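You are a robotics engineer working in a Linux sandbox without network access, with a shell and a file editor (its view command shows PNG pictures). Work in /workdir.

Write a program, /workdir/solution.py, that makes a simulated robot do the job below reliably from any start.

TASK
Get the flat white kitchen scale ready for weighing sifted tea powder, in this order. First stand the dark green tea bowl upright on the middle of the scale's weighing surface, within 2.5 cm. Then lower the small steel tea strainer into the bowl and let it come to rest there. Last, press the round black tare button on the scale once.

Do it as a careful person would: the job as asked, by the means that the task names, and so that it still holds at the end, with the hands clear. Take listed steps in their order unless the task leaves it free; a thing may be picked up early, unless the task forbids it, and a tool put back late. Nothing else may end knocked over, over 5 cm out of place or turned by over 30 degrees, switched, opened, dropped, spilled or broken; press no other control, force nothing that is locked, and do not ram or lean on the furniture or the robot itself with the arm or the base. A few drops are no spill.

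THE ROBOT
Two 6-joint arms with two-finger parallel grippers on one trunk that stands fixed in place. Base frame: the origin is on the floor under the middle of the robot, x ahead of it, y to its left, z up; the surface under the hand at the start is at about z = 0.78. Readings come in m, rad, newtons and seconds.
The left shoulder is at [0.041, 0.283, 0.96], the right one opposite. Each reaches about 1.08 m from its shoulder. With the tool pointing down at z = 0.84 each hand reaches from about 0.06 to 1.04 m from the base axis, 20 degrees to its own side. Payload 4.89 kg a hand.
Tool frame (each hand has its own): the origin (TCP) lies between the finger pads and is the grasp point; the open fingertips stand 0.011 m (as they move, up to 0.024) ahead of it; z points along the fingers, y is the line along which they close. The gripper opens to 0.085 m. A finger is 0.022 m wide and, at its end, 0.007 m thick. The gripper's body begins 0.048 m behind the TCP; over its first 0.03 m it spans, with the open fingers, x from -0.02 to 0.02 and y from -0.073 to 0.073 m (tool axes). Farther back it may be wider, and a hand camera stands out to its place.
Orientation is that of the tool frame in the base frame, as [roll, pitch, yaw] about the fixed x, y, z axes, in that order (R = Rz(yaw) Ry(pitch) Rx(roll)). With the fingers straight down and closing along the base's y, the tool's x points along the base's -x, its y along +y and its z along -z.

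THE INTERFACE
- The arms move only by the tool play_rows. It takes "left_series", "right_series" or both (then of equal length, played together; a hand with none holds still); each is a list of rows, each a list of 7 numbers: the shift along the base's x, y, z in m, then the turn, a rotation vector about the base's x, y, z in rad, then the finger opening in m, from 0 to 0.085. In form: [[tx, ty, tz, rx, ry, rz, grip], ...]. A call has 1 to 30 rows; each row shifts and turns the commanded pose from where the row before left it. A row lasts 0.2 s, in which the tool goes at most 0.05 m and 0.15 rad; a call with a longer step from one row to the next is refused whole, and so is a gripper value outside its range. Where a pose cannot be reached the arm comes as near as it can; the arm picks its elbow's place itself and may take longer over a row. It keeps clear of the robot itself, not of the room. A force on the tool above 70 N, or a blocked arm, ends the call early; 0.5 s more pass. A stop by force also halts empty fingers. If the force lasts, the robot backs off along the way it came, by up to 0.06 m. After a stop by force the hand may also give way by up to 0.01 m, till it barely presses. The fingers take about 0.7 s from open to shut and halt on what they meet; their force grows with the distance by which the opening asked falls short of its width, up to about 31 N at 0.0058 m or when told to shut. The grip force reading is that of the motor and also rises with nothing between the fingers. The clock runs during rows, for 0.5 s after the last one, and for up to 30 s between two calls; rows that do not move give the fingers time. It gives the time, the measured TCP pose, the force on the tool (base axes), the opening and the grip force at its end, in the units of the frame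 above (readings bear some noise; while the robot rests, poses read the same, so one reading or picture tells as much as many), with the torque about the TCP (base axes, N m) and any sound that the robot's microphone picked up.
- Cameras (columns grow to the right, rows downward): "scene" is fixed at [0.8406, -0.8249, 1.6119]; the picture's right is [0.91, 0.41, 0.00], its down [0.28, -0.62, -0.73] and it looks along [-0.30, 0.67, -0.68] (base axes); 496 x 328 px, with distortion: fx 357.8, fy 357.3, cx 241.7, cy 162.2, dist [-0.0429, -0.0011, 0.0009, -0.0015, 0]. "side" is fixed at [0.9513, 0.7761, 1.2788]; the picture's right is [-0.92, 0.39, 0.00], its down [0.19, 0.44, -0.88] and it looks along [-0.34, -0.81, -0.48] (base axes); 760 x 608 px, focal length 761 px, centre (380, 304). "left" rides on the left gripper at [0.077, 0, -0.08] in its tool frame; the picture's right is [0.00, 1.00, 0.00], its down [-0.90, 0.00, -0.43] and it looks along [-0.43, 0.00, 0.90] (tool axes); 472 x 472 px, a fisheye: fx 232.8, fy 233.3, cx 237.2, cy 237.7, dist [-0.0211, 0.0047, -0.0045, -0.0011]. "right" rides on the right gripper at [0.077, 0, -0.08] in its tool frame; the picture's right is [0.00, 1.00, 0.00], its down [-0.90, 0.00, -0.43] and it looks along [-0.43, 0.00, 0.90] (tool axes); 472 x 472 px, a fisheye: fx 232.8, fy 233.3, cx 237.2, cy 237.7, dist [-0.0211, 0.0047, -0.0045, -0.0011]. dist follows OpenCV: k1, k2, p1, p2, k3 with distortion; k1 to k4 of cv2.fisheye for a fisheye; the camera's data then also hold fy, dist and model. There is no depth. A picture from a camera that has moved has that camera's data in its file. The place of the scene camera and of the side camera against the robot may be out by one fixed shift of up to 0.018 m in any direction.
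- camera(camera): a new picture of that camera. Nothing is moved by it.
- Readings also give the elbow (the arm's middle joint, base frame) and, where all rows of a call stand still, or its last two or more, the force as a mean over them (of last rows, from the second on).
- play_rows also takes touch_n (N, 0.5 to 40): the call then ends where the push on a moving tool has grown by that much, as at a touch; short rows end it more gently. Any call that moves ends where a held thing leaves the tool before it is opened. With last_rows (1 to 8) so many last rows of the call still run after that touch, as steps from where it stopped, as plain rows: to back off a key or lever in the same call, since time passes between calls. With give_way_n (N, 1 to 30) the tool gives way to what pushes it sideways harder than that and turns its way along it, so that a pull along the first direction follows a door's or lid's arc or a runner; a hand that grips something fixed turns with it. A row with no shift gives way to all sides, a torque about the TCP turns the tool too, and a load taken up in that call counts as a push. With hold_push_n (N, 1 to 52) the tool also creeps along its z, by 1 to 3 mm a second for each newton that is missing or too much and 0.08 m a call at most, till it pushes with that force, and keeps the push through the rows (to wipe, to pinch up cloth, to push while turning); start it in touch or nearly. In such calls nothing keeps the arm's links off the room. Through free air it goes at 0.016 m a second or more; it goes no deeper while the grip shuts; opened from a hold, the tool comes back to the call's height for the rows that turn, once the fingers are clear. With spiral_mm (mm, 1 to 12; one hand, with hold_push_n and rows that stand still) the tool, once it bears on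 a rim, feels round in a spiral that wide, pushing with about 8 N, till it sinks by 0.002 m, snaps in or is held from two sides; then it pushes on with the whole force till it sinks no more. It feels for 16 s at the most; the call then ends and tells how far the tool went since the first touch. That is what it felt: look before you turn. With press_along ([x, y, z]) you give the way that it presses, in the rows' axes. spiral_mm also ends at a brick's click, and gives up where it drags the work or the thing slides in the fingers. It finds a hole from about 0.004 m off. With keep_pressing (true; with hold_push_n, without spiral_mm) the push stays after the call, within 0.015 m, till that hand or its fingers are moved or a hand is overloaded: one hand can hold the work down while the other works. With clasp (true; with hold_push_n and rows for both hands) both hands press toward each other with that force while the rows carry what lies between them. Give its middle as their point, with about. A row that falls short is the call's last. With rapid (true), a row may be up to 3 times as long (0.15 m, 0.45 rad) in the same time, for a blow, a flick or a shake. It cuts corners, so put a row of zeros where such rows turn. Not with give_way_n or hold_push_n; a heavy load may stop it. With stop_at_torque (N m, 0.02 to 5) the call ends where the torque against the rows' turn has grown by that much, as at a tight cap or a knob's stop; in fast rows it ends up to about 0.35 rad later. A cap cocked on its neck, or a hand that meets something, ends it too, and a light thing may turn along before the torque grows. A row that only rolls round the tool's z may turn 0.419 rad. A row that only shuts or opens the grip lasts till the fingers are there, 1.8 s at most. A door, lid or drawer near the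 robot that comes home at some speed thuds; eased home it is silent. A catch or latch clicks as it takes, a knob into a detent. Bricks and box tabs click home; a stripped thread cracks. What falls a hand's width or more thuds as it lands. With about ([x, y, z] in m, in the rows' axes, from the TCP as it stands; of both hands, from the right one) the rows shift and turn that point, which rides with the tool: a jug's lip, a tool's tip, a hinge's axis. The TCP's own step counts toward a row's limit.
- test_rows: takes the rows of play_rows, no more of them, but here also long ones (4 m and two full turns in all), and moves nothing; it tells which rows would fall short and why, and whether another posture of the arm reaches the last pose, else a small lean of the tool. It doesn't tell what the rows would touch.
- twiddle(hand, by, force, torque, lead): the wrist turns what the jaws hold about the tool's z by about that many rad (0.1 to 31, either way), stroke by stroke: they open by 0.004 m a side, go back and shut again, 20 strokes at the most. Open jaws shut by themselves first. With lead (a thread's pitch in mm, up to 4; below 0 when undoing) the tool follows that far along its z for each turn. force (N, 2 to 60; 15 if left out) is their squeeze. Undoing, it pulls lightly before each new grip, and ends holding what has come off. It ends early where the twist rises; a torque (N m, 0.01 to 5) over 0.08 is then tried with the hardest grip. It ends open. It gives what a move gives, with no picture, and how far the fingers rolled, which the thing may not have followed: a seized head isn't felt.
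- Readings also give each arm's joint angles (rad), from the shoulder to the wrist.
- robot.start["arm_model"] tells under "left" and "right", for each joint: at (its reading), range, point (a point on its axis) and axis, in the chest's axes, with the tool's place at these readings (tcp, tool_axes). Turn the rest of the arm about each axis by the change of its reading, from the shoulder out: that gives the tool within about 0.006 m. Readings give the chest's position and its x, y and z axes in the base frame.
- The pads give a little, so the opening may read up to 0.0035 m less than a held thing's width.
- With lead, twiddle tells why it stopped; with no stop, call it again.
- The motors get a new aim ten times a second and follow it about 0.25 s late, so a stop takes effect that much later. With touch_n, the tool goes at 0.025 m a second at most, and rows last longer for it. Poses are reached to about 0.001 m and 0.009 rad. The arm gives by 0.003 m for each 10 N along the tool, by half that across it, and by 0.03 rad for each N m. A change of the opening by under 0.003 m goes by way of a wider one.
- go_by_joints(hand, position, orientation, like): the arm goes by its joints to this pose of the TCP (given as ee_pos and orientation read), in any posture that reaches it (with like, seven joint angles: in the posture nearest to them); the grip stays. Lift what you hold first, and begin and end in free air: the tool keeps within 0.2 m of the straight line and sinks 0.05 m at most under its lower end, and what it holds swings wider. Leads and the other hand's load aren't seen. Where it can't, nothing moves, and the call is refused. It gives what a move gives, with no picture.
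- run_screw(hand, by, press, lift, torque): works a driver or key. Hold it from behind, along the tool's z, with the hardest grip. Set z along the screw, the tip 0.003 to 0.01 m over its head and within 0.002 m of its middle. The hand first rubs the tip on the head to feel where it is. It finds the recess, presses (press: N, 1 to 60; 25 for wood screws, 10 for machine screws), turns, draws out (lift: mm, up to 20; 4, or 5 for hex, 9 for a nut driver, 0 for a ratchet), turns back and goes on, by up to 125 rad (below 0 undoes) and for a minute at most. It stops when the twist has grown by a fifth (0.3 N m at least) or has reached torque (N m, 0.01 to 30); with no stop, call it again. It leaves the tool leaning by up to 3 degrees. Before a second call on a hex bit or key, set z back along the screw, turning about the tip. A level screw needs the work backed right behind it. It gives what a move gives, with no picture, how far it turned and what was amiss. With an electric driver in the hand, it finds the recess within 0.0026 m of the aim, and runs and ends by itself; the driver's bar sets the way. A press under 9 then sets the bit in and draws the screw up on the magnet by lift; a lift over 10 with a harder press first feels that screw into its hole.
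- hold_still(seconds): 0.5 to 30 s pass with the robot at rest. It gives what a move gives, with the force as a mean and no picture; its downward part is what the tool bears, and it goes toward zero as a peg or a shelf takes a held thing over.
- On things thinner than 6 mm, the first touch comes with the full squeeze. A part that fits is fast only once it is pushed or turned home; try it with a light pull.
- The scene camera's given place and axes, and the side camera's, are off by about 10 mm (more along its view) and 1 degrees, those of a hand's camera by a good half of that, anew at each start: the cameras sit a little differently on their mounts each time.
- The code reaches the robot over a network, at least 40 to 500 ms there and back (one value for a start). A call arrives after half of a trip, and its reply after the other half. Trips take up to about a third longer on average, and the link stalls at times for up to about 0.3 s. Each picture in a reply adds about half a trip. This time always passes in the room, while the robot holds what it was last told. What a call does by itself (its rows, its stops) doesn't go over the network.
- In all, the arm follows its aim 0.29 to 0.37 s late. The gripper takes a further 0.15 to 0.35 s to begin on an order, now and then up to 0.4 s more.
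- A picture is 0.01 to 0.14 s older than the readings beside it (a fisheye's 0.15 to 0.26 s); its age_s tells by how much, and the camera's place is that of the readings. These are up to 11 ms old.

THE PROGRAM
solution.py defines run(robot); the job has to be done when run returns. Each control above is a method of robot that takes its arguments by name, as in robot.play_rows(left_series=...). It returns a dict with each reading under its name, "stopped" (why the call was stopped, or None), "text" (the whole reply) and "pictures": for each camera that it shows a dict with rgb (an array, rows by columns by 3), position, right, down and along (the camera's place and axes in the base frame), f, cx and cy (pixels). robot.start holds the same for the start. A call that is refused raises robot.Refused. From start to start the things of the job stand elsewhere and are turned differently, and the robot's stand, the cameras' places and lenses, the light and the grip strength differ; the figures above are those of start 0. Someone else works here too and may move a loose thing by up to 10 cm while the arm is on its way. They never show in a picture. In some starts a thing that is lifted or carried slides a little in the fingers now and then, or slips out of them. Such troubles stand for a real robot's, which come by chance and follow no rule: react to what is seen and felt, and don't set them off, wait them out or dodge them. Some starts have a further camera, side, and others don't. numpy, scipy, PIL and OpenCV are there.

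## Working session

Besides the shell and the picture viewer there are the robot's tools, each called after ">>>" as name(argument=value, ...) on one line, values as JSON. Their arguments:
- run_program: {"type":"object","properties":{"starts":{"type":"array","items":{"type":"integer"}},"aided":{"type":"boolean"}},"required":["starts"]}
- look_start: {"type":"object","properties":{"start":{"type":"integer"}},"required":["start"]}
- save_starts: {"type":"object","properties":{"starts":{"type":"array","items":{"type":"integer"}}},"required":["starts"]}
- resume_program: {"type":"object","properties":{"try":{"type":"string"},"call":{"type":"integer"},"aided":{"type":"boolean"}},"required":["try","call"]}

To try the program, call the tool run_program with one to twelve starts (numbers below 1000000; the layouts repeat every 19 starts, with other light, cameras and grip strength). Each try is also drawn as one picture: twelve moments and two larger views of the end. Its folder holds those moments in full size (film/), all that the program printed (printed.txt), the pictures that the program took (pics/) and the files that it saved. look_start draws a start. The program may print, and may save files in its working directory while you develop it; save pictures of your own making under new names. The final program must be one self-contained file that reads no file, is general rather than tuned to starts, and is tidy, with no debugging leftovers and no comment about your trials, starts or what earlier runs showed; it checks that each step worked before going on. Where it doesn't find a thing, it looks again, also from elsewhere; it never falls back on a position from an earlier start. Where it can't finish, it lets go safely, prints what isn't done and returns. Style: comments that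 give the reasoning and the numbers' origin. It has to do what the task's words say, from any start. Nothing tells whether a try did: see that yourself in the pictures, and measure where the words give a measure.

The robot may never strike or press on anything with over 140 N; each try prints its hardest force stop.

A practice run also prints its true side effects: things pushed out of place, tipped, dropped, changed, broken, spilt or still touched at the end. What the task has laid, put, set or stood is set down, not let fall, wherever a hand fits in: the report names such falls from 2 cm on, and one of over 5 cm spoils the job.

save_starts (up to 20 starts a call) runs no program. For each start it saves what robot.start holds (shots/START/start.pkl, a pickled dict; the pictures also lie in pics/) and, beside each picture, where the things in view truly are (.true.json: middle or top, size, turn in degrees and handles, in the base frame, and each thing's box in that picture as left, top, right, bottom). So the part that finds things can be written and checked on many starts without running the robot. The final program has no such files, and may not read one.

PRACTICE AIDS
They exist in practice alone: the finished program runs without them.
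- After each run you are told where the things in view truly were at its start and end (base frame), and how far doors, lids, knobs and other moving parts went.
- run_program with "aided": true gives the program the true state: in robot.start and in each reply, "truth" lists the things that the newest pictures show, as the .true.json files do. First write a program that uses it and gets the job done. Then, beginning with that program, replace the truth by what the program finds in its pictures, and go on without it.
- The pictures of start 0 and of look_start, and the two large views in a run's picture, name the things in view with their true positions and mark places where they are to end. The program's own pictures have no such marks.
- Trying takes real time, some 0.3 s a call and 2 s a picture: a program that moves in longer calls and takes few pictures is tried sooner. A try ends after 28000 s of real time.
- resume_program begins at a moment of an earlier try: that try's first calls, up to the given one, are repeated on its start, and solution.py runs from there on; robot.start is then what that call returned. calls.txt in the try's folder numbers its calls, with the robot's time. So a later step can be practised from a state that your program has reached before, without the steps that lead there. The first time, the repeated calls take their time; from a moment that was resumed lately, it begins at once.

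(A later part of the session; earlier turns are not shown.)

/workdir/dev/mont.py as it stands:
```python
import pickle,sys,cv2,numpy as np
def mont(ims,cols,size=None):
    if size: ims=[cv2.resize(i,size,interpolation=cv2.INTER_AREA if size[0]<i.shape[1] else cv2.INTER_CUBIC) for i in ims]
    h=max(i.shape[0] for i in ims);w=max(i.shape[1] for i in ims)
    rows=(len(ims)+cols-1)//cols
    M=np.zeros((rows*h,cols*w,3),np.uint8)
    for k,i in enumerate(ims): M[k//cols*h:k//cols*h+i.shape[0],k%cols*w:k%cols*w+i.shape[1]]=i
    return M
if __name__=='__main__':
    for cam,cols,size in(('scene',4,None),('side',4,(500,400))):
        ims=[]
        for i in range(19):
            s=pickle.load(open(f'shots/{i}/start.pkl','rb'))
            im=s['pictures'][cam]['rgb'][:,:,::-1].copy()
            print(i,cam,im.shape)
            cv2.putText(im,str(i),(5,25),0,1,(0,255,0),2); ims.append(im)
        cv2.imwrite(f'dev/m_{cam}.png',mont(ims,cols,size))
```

>>> run_program(starts=[5], aided=true)

```text
start 5: the program ran to its end; ended at 98 s after 63 calls; force stops 0; side effects: none; picture: runs/002_start5/film.png
truly, at the start (base frame, m): tea bowl middle [0.821, 0.384, 0.81], turned 57.0 degrees; kitchen scale pan top [0.698, -0.03, 0.798], turned -90.0 degrees; tea strainer middle [0.475, -0.387, 0.804], turned 106.0 degrees; kitchen scale tare button middle [0.594, -0.085, 0.799], slid to -0.0 (shut 0.0, open 0.002); plastic cup middle [0.632, 0.279, 0.926], turned -90.0 degrees; plastic cup middle [0.632, 0.279, 0.921], turned -90.0 degrees; plastic cup middle [0.632, 0.279, 0.916], turned -90.0 degrees; plastic cup middle [0.632, 0.279, 0.911], turned -90.0 degrees; plastic cup middle [0.632, 0.279, 0.906], turned -90.0 degrees; plastic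 cup middle [0.632, 0.279, 0.901], turned -90.0 degrees; plastic cup middle [0.632, 0.279, 0.896], turned -90.0 degrees; plastic cup middle [0.632, 0.279, 0.891], turned -90.0 degrees; plastic cup middle [0.632, 0.279, 0.886], turned -90.0 degrees; plastic cup middle [0.632, 0.279, 0.881], turned -90.0 degrees; plastic cup middle [0.632, 0.279, 0.876], turned -90.0 degrees; plastic cup middle [0.632, 0.279, 0.872], turned -90.0 degrees
truly, at the end (base frame, m): tea bowl middle [0.701, -0.03, 0.828], turned 53.0 degrees; kitchen scale pan top [0.698, -0.03, 0.798], turned -90.0 degrees; tea strainer middle [0.699, -0.069, 0.854], turned 90.0 degrees; kitchen scale tare button middle [0.594, -0.085, 0.799], slid to -0.0 (shut 0.0, open 0.002); plastic cup middle [0.632, 0.279, 0.926], turned -90.0 degrees; plastic cup middle [0.632, 0.279, 0.921], turned -90.0 degrees; plastic cup middle [0.632, 0.279, 0.916], turned -90.0 degrees; plastic cup middle [0.632, 0.279, 0.911], turned -90.0 degrees; plastic cup middle [0.632, 0.279, 0.906], turned -90.0 degrees; kitchen scale middle [0.68, -0.03, 0.789], turned -90.0 degrees; plastic cup middle [0.632, 0.279, 0.901], turned -90.0 degrees; plastic cup middle [0.632, 0.279, 0.896], turned -90.0 degrees; plastic cup middle [0.632, 0.279, 0.891], turned -90.0 degrees; plastic cup middle [0.632, 0.279, 0.886], turned -90.0 degrees; plastic cup middle [0.632, 0.279, 0.881], turned -90.0 degrees; plastic cup middle [0.632, 0.279, 0.876], turned -90.0 degrees
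truly, parts that move: kitchen scale tare button slides from 0 (shut) to 2 (open) mm: -0 at the start, -0 to -0 on the way, -0 at the end
0.069, 0.854], 'size': [0.184, 0.065, 0.047], 'yaw': 90.0, 'tilt': 29, 'foot_top_z': [0.789, 0.919], 'handles': [[0.699, -0.109, 0.865]]}
right t 75.3 [0.6978, -0.1057, 0.9551] [3.133, 0.466, 1.571] F [-0.9, -0.3, 0.0] T [0.0, 0.0, -0.04] w 0.0403 0.0 stop None [] ["right joints allow a turn about the tool's z of"]
right t 78.9 [0.5943, -0.0864, 0.96] [-3.138, 0.007, 3.141] F [0.5, -0.5, 0.1] T [0.0, -0.01, 0.01] w 0.0854 0.1 stop None [] ["right joints allow a turn about the tool's z of"]
right t 80.9 [0.593, -0.0832, 0.8704] [-3.138, 0.005, 3.14] F [0.0, 0.3, 0.2] T [0.04, 0.03, -0.02] w 0.0854 0.1 stop None [] ["right joints allow a turn about the tool's z of"]
right t 83.4 [0.5928, -0.0862, 0.8403] [-3.136, 0.003, 3.14] F [-0.6, 0.0, -0.8] T [0.0, -0.02, 0.0] w 0.0 28.7 stop None [] ["right joints allow a turn about the tool's z of"]
right t 85.0 [0.5928, -0.0862, 0.8403] [-3.136, 0.003, 3.14] F [-1.5, 0.0, -0.9] T [-0.01, 0.01, -0.01] w 0.0 29.0 stop None [] ['left_mean force', 'right_mean force', "right joints allow a turn about the tool's z of"]
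right t 91.8 [0.5943, -0.088, 0.8416] [-3.136, 0.003, 3.14] F [-0.2, 1.0, -0.1] T [-0.03, -0.05, 0.01] w 0.0 28.5 stop None [] ["right joints allow a turn about the tool's z of", 'a touch in row 22; it went on from row 25', 'heard']
t: 91.8
left_ee_pos: [0.5993, 0.4213, 1.1181]
left_orientation: [3.14, 0.0, -3.135]
left_contact_force: [0.0, 0.3, 0.3]
left_torque: [-0.01, -0.02, 0.0]
left_width: 0.0848
left_finger_force: 0.1
left_joint angles: [-0.253, 0.073, 0.0, 1.557, 1.63, 1.573, -0.246]
left_elbow: [0.0923, 0.4229, 1.3844]
right_ee_pos: [0.5943, -0.088, 0.8416]
right_orientation: [-3.136, 0.003, 3.14]
right_contact_force: [-0.2, 1.0, -0.1]
right_torque: [-0.03, -0.05, 0.01]
right_width: 0.0
right_finger_force: 28.5
right_joint angles: [0.344, 0.515, 0.0, 1.735, 2.251, 1.576, 0.346]
right_elbow: [0.2558, -0.3428, 1.3277]
right joints allow a turn about the tool's z of: [2.618, -3.316]
a touch in row 22; it went on from row 25
chest position: [-0.0001, 0.0001, 0.9599]
chest axes: [[1.0, 0.0, 0.0001], [0.0, 1.0, 0.0], [-0.0001, 0.0, 1.0]]
heard: click
right t 93.9 [0.5945, -0.0844, 0.8708] [-3.138, 0.005, 3.14] F [0.0, -0.1, -0.9] T [-0.01, 0.0, 0.03] w 0.0852 0.0 stop None [] ["right joints allow a turn about the tool's z of"]
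right t 96.5 [0.5961, -0.0836, 1.0496] [-3.138, 0.005, 3.14] F [-0.5, -1.2, 0.5] T [0.01, -0.04, -0.03] w 0.0852 0.0 stop None [] ["right joints allow a turn about the tool's z of"]
```

```bash
cd /workdir; ls runs/002_start5 runs/002_start5/pics; grep -E "^(left|right) t |^\{|mean|touch|heard" runs/002_start5/printed.txt | sed -e 's/\[\] \[.*//' | cut -c1-200; head -5 runs/002_start5/calls.txt | cut -c1-300
```

```text
runs/002_start5:
calls.txt
film
film.png
log.pkl
pics
printed.txt
solution.py

runs/002_start5/pics:
000_left.json
000_left.png
000_right.json
000_right.png
000_scene.json
000_scene.png
000_side.json
000_side.png
002_right.json
002_right.png
005_left.json
005_left.png
007_left.json
007_left.png
014_left.json
014_left.png
015_side.json
015_side.png
017_left.json
017_left.png
018_side.json
018_side.png
024_left.json
024_left.png
026_left.json
026_left.png
030_left.json
030_left.png
032_left.json
032_left.png
036_right.json
036_right.png
039_right.json
039_right.png
044_right.json
044_right.png
045_side.json
045_side.png
047_right.json
047_right.png
050_right.json
050_right.png
052_right.json
052_right.png
053_side.json
053_side.png
056_right.json
056_right.png
057_side.json
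057_side.png
059_right.json
059_right.png
060_side.json
060_side.png
064_right.json
064_right.png
067_right.json
067_right.png
070_right.json
070_right.png
074_right.json
074_right.png
076_right.json
076_right.png
077_side.json
077_side.png
right t 2.5 [0.4507, -0.3795, 1.1013] [3.138, 0.002, 3.141] F [0.0, -0.6, -0.2] T [0.0, -0.01, 0.02] w 0.0852 0.1 stop None 
left t 5.9 [0.8225, 0.3825, 1.0806] [-3.141, -0.002, 3.142] F [0.1, 0.0, -0.1] T [-0.02, 0.04, 0.02] w 0.0851 0.2 stop None 
left t 8.6 [0.8323, 0.4413, 0.9004] [-3.14, -0.004, 2.97] F [-1.1, 0.8, -0.5] T [0.0, 0.03, 0.02] w 0.0851 0.0 stop None 
left t 11.1 [0.8294, 0.4412, 0.8896] [-3.141, -0.002, 2.97] F [-0.3, 1.1, -0.2] T [0.0, 0.05, 0.02] w 0.0404 0.0 stop None 
left_mean force: [-0.17, 0.07, 0.01]
right_mean force: [-0.04, 0.05, 0.2]
left t 15.9 [0.8294, 0.4421, 0.8357] [-3.141, -0.002, 2.97] F [0.1, -0.1, 0.0] T [-0.02, -0.01, 0.02] w 0.0404 0.0 stop None 
left t 18.0 [0.8295, 0.4412, 0.8372] [-3.129, -0.002, 2.973] F [-0.2, -1.9, 2.9] T [-0.37, 0.03, 0.06] w 0.0056 34.9 stop None 
{'name': 'tea bowl', 'centre': [0.819, 0.387, 0.81], 'size': [0.12, 0.124, 0.059], 'yaw': 54.0, 'tilt': 1, 'foot_top_z': [0.779, 0.841]}
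left t 20.9 [0.8292, 0.4421, 0.9077] [3.138, 0.0, 2.963] F [1.0, -0.6, -3.4] T [0.18, -0.03, -0.03] w 0.0056 34.7 stop None 
{'name': 'tea bowl', 'centre': [0.819, 0.388, 0.878], 'size': [0.12, 0.124, 0.059], 'yaw': 54.0, 'tilt': 3, 'foot_top_z': [0.844, 0.912]}
left_mean force: [0.19, -0.02, -2.86]
right_mean force: [0.08, 0.08, -0.16]
left t 26.5 [0.7976, 0.227, 0.907] [-3.14, -0.002, 2.963] F [-0.8, -0.2, -2.6] T [0.17, -0.02, -0.02] w 0.0056 34.8 stop None 
left t 29.3 [0.7106, 0.0205, 0.9082] [-3.14, -0.002, 2.963] F [-0.3, -0.9, -2.8] T [0.2, -0.04, 0.01] w 0.0056 34.5 stop None 
{'name': 'tea bowl', 'centre': [0.7, -0.034, 0.879], 'size': [0.12, 0.124, 0.059], 'yaw': 54.0, 'tilt': 3, 'foot_top_z': [0.845, 0.913]}
left t 33.5 [0.7109, 0.0219, 0.8577] [-3.14, -0.002, 2.963] F [-0.4, -0.4, -3.0] T [0.14, -0.02, 0.04] w 0.0056 34.5 stop stopped in row 15 (left hand): the force on the tool changed by as much as was
{'name': 'tea bowl', 'centre': [0.7, -0.032, 0.829], 'size': [0.12, 0.124, 0.059], 'yaw': 54.0, 'tilt': 3, 'foot_top_z': [0.795, 0.862]}
left t 36.1 [0.7105, 0.0229, 0.8579] [-3.14, -0.002, 2.963] F [0.4, -0.4, -0.1] T [-0.02, 0.01, 0.01] w 0.0347 0.1 stop None 
left t 37.7 [0.7084, 0.0216, 0.9377] [-3.14, 0.0, 2.963] F [-0.7, -0.5, -0.1] T [-0.01, -0.02, -0.01] w 0.0347 0.0 stop None 
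{'name': 'tea bowl', 'centre': [0.7, -0.03, 0.828], 'size': [0.12, 0.124, 0.059], 'yaw': 54.0, 'tilt': 0, 'foot_top_z': [0.798, 0.857]}
left t 40.1 [0.7113, 0.0217, 1.1009] [-3.14, 0.004, 2.964] F [-0.8, 0.4, 0.2] T [-0.03, -0.01, 0.0] w 0.0848 0.0 stop None 
left t 43.9 [0.599, 0.422, 1.1179] [-3.142, 0.0, 3.14] F [0.1, -0.2, 0.0] T [-0.02, -0.04, -0.01] w 0.0848 0.1 stop None 
right t 46.9 [0.4849, -0.4253, 0.9507] [-3.14, -0.006, 1.852] F [0.8, 0.8, -0.7] T [-0.02, 0.0, -0.01] w 0.0852 0.0 stop None 
right t 49.0 [0.4876, -0.427, 0.8685] [-3.14, 0.003, 1.852] F [0.2, -0.5, -0.4] T [0.0, 0.01, 0.03] w 0.0852 0.0 stop None 
right t 50.8 [0.485, -0.4243, 0.8312] [-3.141, 0.005, 1.843] F [-0.7, -0.3, 0.7] T [-0.02, 0.02, 0.02] w 0.045 0.0 stop None 
right t 52.8 [0.4885, -0.4268, 0.8068] [-3.141, 0.005, 1.845] F [0.6, -0.8, -0.8] T [0.02, -0.01, 0.02] w 0.045 0.0 stop None 
right t 54.9 [0.4882, -0.4269, 0.8065] [-3.141, 0.005, 1.845] F [-0.4, -0.3, -0.9] T [-0.04, -0.01, 0.01] w 0.0176 36.0 stop None 
{'name': 'tea strainer', 'centre': [0.477, -0.386, 0.804], 'size': [0.184, 0.065, 0.047], 'yaw': 106.0, 'tilt': 1, 'foot_top_z': [0.779, 0.829], 'handles': [[0.488, -0.425, 0.795]]}
right t 57.6 [0.485, -0.4272, 0.8458] [-3.141, 0.005, 1.845] F [1.0, 0.5, 1.2] T [-0.03, -0.03, 0.04] w 0.0176 36.1 stop None 
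{'name': 'tea strainer', 'centre': [0.474, -0.387, 0.843], 'size': [0.184, 0.065, 0.047], 'yaw': 106.0, 'tilt': 1, 'foot_top_z': [0.818, 0.868], 'handles': [[0.485, -0.425, 0.834]]}
right t 61.1 [0.7024, -0.2511, 0.9297] [3.134, 0.47, 1.571] F [0.1, -0.2, -0.3] T [-0.02, 0.0, -0.03] w 0.0176 35.5 stop None 
right t 63.5 [0.6985, -0.1062, 0.93] [3.134, 0.47, 1.571] F [-0.3, -0.1, -0.6] T [0.01, -0.02, 0.02] w 0.0176 35.6 stop None 
{'name': 'tea strainer', 'centre': [0.698, -0.07, 0.909], 'size': [0.184, 0.065, 0.047], 'yaw': 90.0, 'tilt': 27, 'foot_top_z': [0.845, 0.972], 'handles': [[0.698, -0.11, 0.918]]}
right t 69.7 [0.6991, -0.1066, 0.8752] [3.133, 0.468, 1.571] F [0.1, 0.6, 0.9] T [0.02, 0.0, 0.03] w 0.0176 35.9 stop stopped in row 22 (right hand): the force on the tool changed by as much as was as
{'name': 'tea strainer', 'centre': [0.699, -0.07, 0.854], 'size': [0.184, 0.065, 0.047], 'yaw': 90.0, 'tilt': 27, 'foot_top_z': [0.791, 0.917], 'handles': [[0.699, -0.11, 0.864]]}
right t 72.8 [0.699, -0.1064, 0.8755] [3.133, 0.468, 1.571] F [0.8, -0.5, -0.6] T [-0.01, 0.0, -0.02] w 0.0403 0.0 stop None 
{'name': 'tea strainer', 'centre': [0.699, -0.069, 0.854], 'size': [0.184, 0.065, 0.047], 'yaw': 90.0, 'tilt': 29, 'foot_top_z': [0.789, 0.919], 'handles': [[0.699, -0.109, 0.865]]}
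right t 75.3 [0.6978, -0.1057, 0.9551] [3.133, 0.466, 1.571] F [-0.9, -0.3, 0.0] T [0.0, 0.0, -0.04] w 0.0403 0.0 stop None 
right t 78.9 [0.5943, -0.0864, 0.96] [-3.138, 0.007, 3.141] F [0.5, -0.5, 0.1] T [0.0, -0.01, 0.01] w 0.0854 0.1 stop None 
right t 80.9 [0.593, -0.0832, 0.8704] [-3.138, 0.005, 3.14] F [0.0, 0.3, 0.2] T [0.04, 0.03, -0.02] w 0.0854 0.1 stop None 
right t 83.4 [0.5928, -0.0862, 0.8403] [-3.136, 0.003, 3.14] F [-0.6, 0.0, -0.8] T [0.0, -0.02, 0.0] w 0.0 28.7 stop None 
right t 85.0 [0.5928, -0.0862, 0.8403] [-3.136, 0.003, 3.14] F [-1.5, 0.0, -0.9] T [-0.01, 0.01, -0.01] w 0.0 29.0 stop None 
right t 91.8 [0.5943, -0.088, 0.8416] [-3.136, 0.003, 3.14] F [-0.2, 1.0, -0.1] T [-0.03, -0.05, 0.01] w 0.0 28.5 stop None 
a touch in row 22; it went on from row 25
heard: click
right t 93.9 [0.5945, -0.0844, 0.8708] [-3.138, 0.005, 3.14] F [0.0, -0.1, -0.9] T [-0.01, 0.0, 0.03] w 0.0852 0.0 stop None 
right t 96.5 [0.5961, -0.0836, 1.0496] [-3.138, 0.005, 3.14] F [-0.5, -1.2, 0.5] T [0.01, -0.04, -0.03] w 0.0852 0.0 stop None 
1 2.5 s play_rows
2 2.8 s camera
3 5.9 s play_rows
4 6.2 s camera
5 8.6 s play_rows
```

View /workdir/runs/002_start5/film.png

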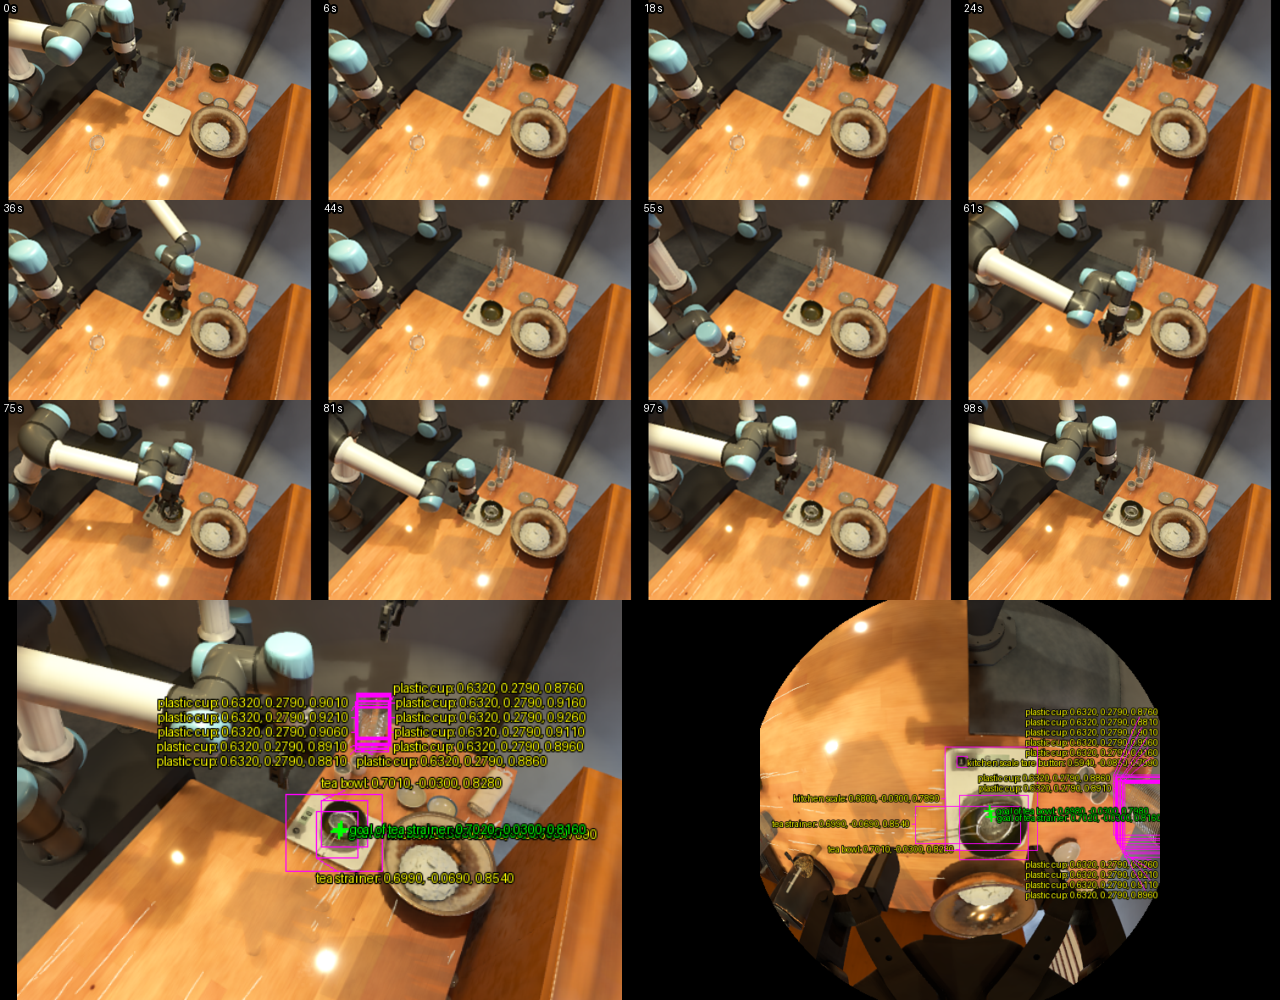

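```bash
cd /workdir; cp solution.py dev/aided1.py; cat > dev/showlog.py <<'E'
import pickle,cv2,sys
sys.path.insert(0,'dev')
from mont import mont
L=pickle.load(open(sys.argv[1]+'/log.pkl','rb'))
cams=sys.argv[2].split(',')
ims=[]
for e in L:
    if e['cam'] in cams:
        im=e['pic']['rgb'][:,:,::-1].copy(); cv2.putText(im,e['tag'],(5,20),0,.6,(0,255,0),2); ims.append(im)
cv2.imwrite('dev/v.png',mont(ims,int(sys.argv[3]) if len(sys.argv)>3 else 4))
E
python3 dev/showlog.py runs/002_start5 right; cp dev/v.png dev/v1.png; python3 dev/showlog.py runs/002_start5 left
```

```text
(no output)
```

View /workdir/dev/v1.png

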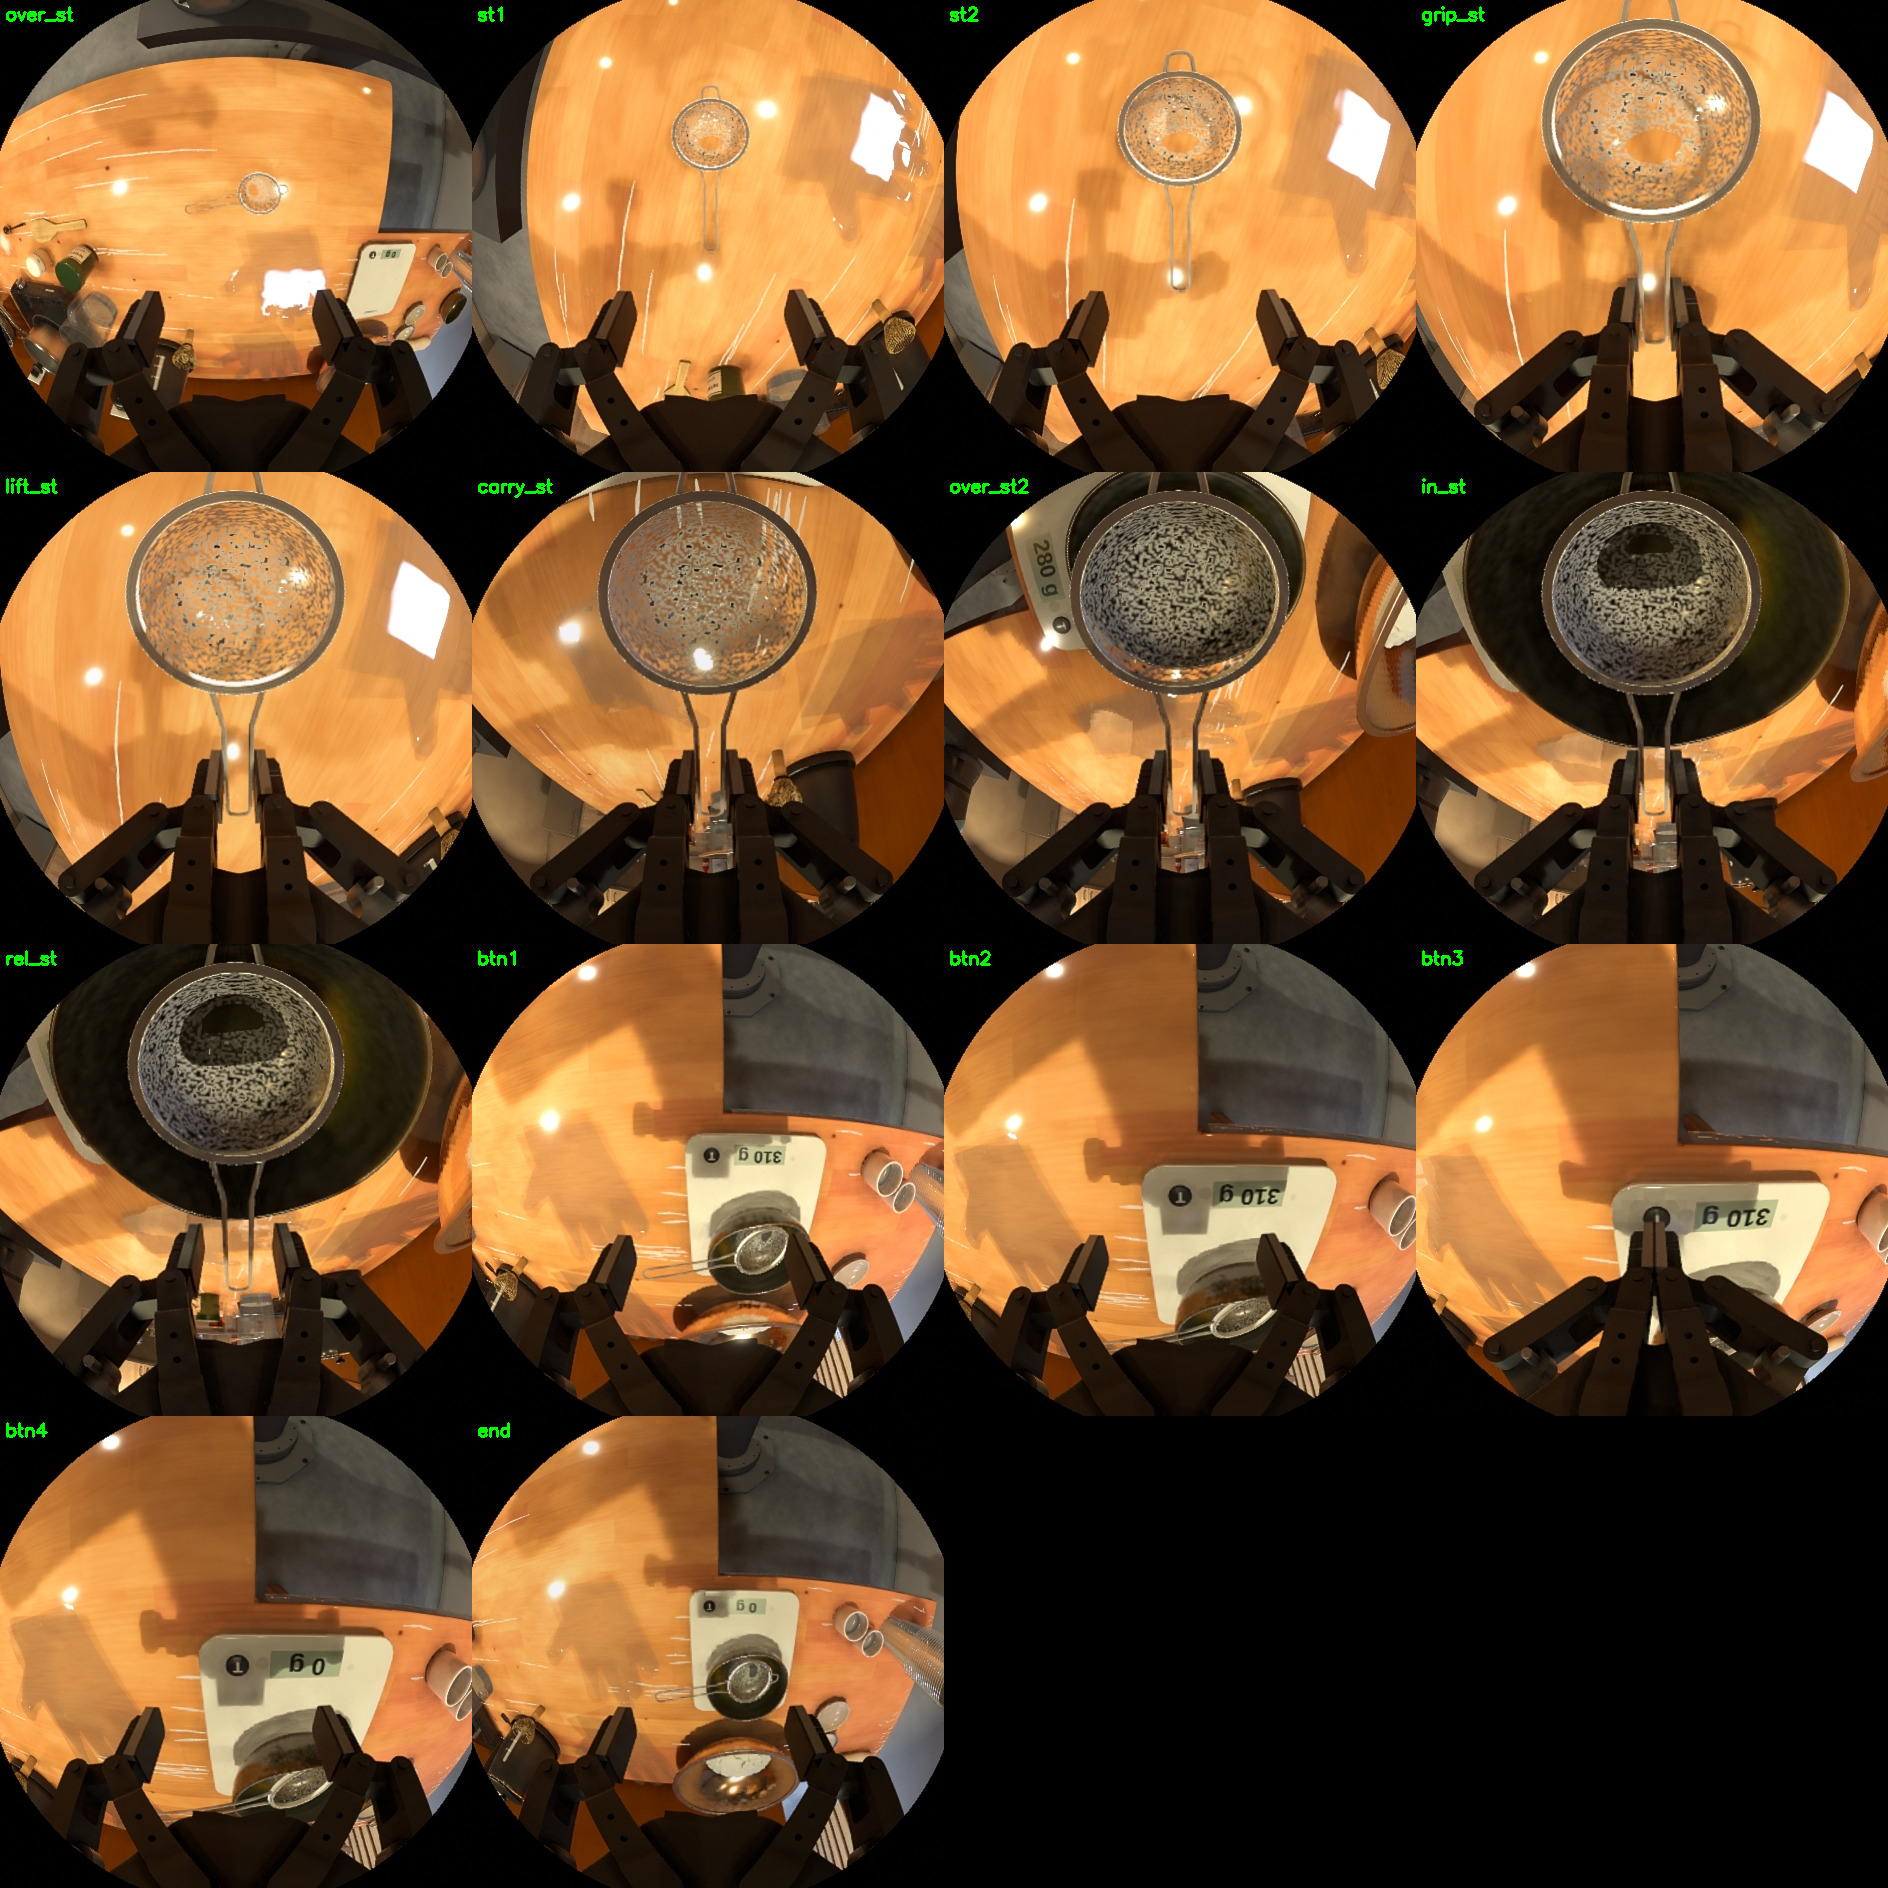

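View /workdir/dev/v.png

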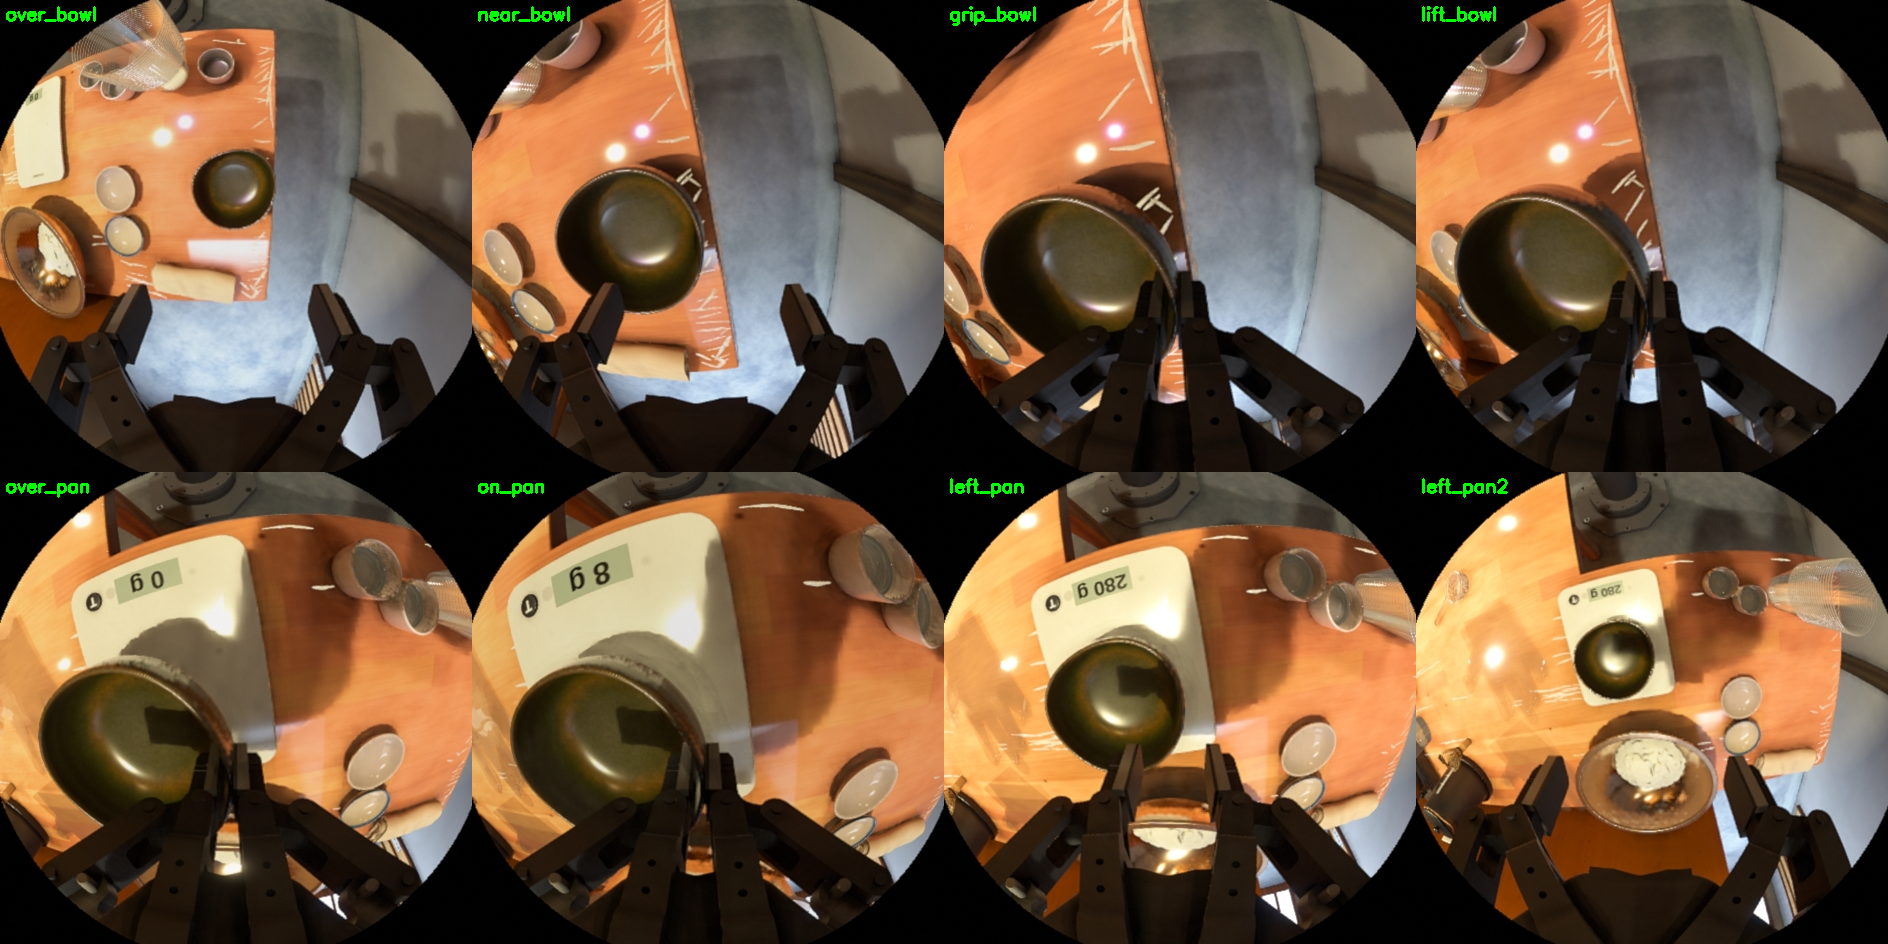

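```bash
cd /workdir; cat > dev/geo.py <<'E'
import numpy as np, cv2, pickle, json, glob
from scipy.spatial.transform import Rotation as Rot
def project(pic,P):
    d=np.asarray(P,float)-pic['position']
    x,y,z=d@pic['right'],d@pic['down'],d@pic['along']
    if pic.get('model')=='fisheye':
        r=np.hypot(x,y)+1e-12; th=np.arctan2(r,z); k=pic['dist']; t2=th*th
        s=th*(1+t2*(k[0]+t2*(k[1]+t2*(k[2]+t2*k[3]))))/r
        return np.stack([pic['cx']+pic['f']*x*s,pic['cy']+pic['fy']*y*s],-1)
    return np.stack([pic['cx']+pic['f']*x/z,pic['cy']+pic['f']*y/z],-1)
def start(i): return pickle.load(open(f'shots/{i}/start.pkl','rb'))
def truth(i):
    T={}
    for f in glob.glob(f'shots/{i}/pics/*.true.json'):
        for t in json.load(open(f))['things']: T[t['name']]=t
    return T
def tool(r,h): return np.array(r[h+'_ee_pos']),Rot.from_euler('xyz',r[h+'_orientation']).as_matrix()
E
python3 - <<'E'
import sys; sys.path.insert(0,'dev')
from geo import *; from mont import mont
ims=[]
for i in [0,1,2,5,8,16]:
    s=start(i)
    for h in('right','left'):
        pic=s['pictures'][h]; p,R=tool(s,h); k=3
        im=(255*(pic['rgb'][:,:,::-1]/255.)**.5).astype(np.uint8)
        im=cv2.resize(im,None,fx=k,fy=k,interpolation=cv2.INTER_CUBIC)
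        for sg in(-1,1):
            for x in(-.011,.011):
                for y in(.0425,.0495):
                    for z in(.011,-.0265):
                        q=project(pic,p+R@[x,sg*y,z]); cv2.circle(im,tuple(int(v) for v in (q+.5)*k),2,(0,255,0),-1)
        ims.append(im[255*k:375*k,80*k:400*k])
cv2.imwrite('dev/v.png',mont(ims,2))
E
```

```text
(no output)
```

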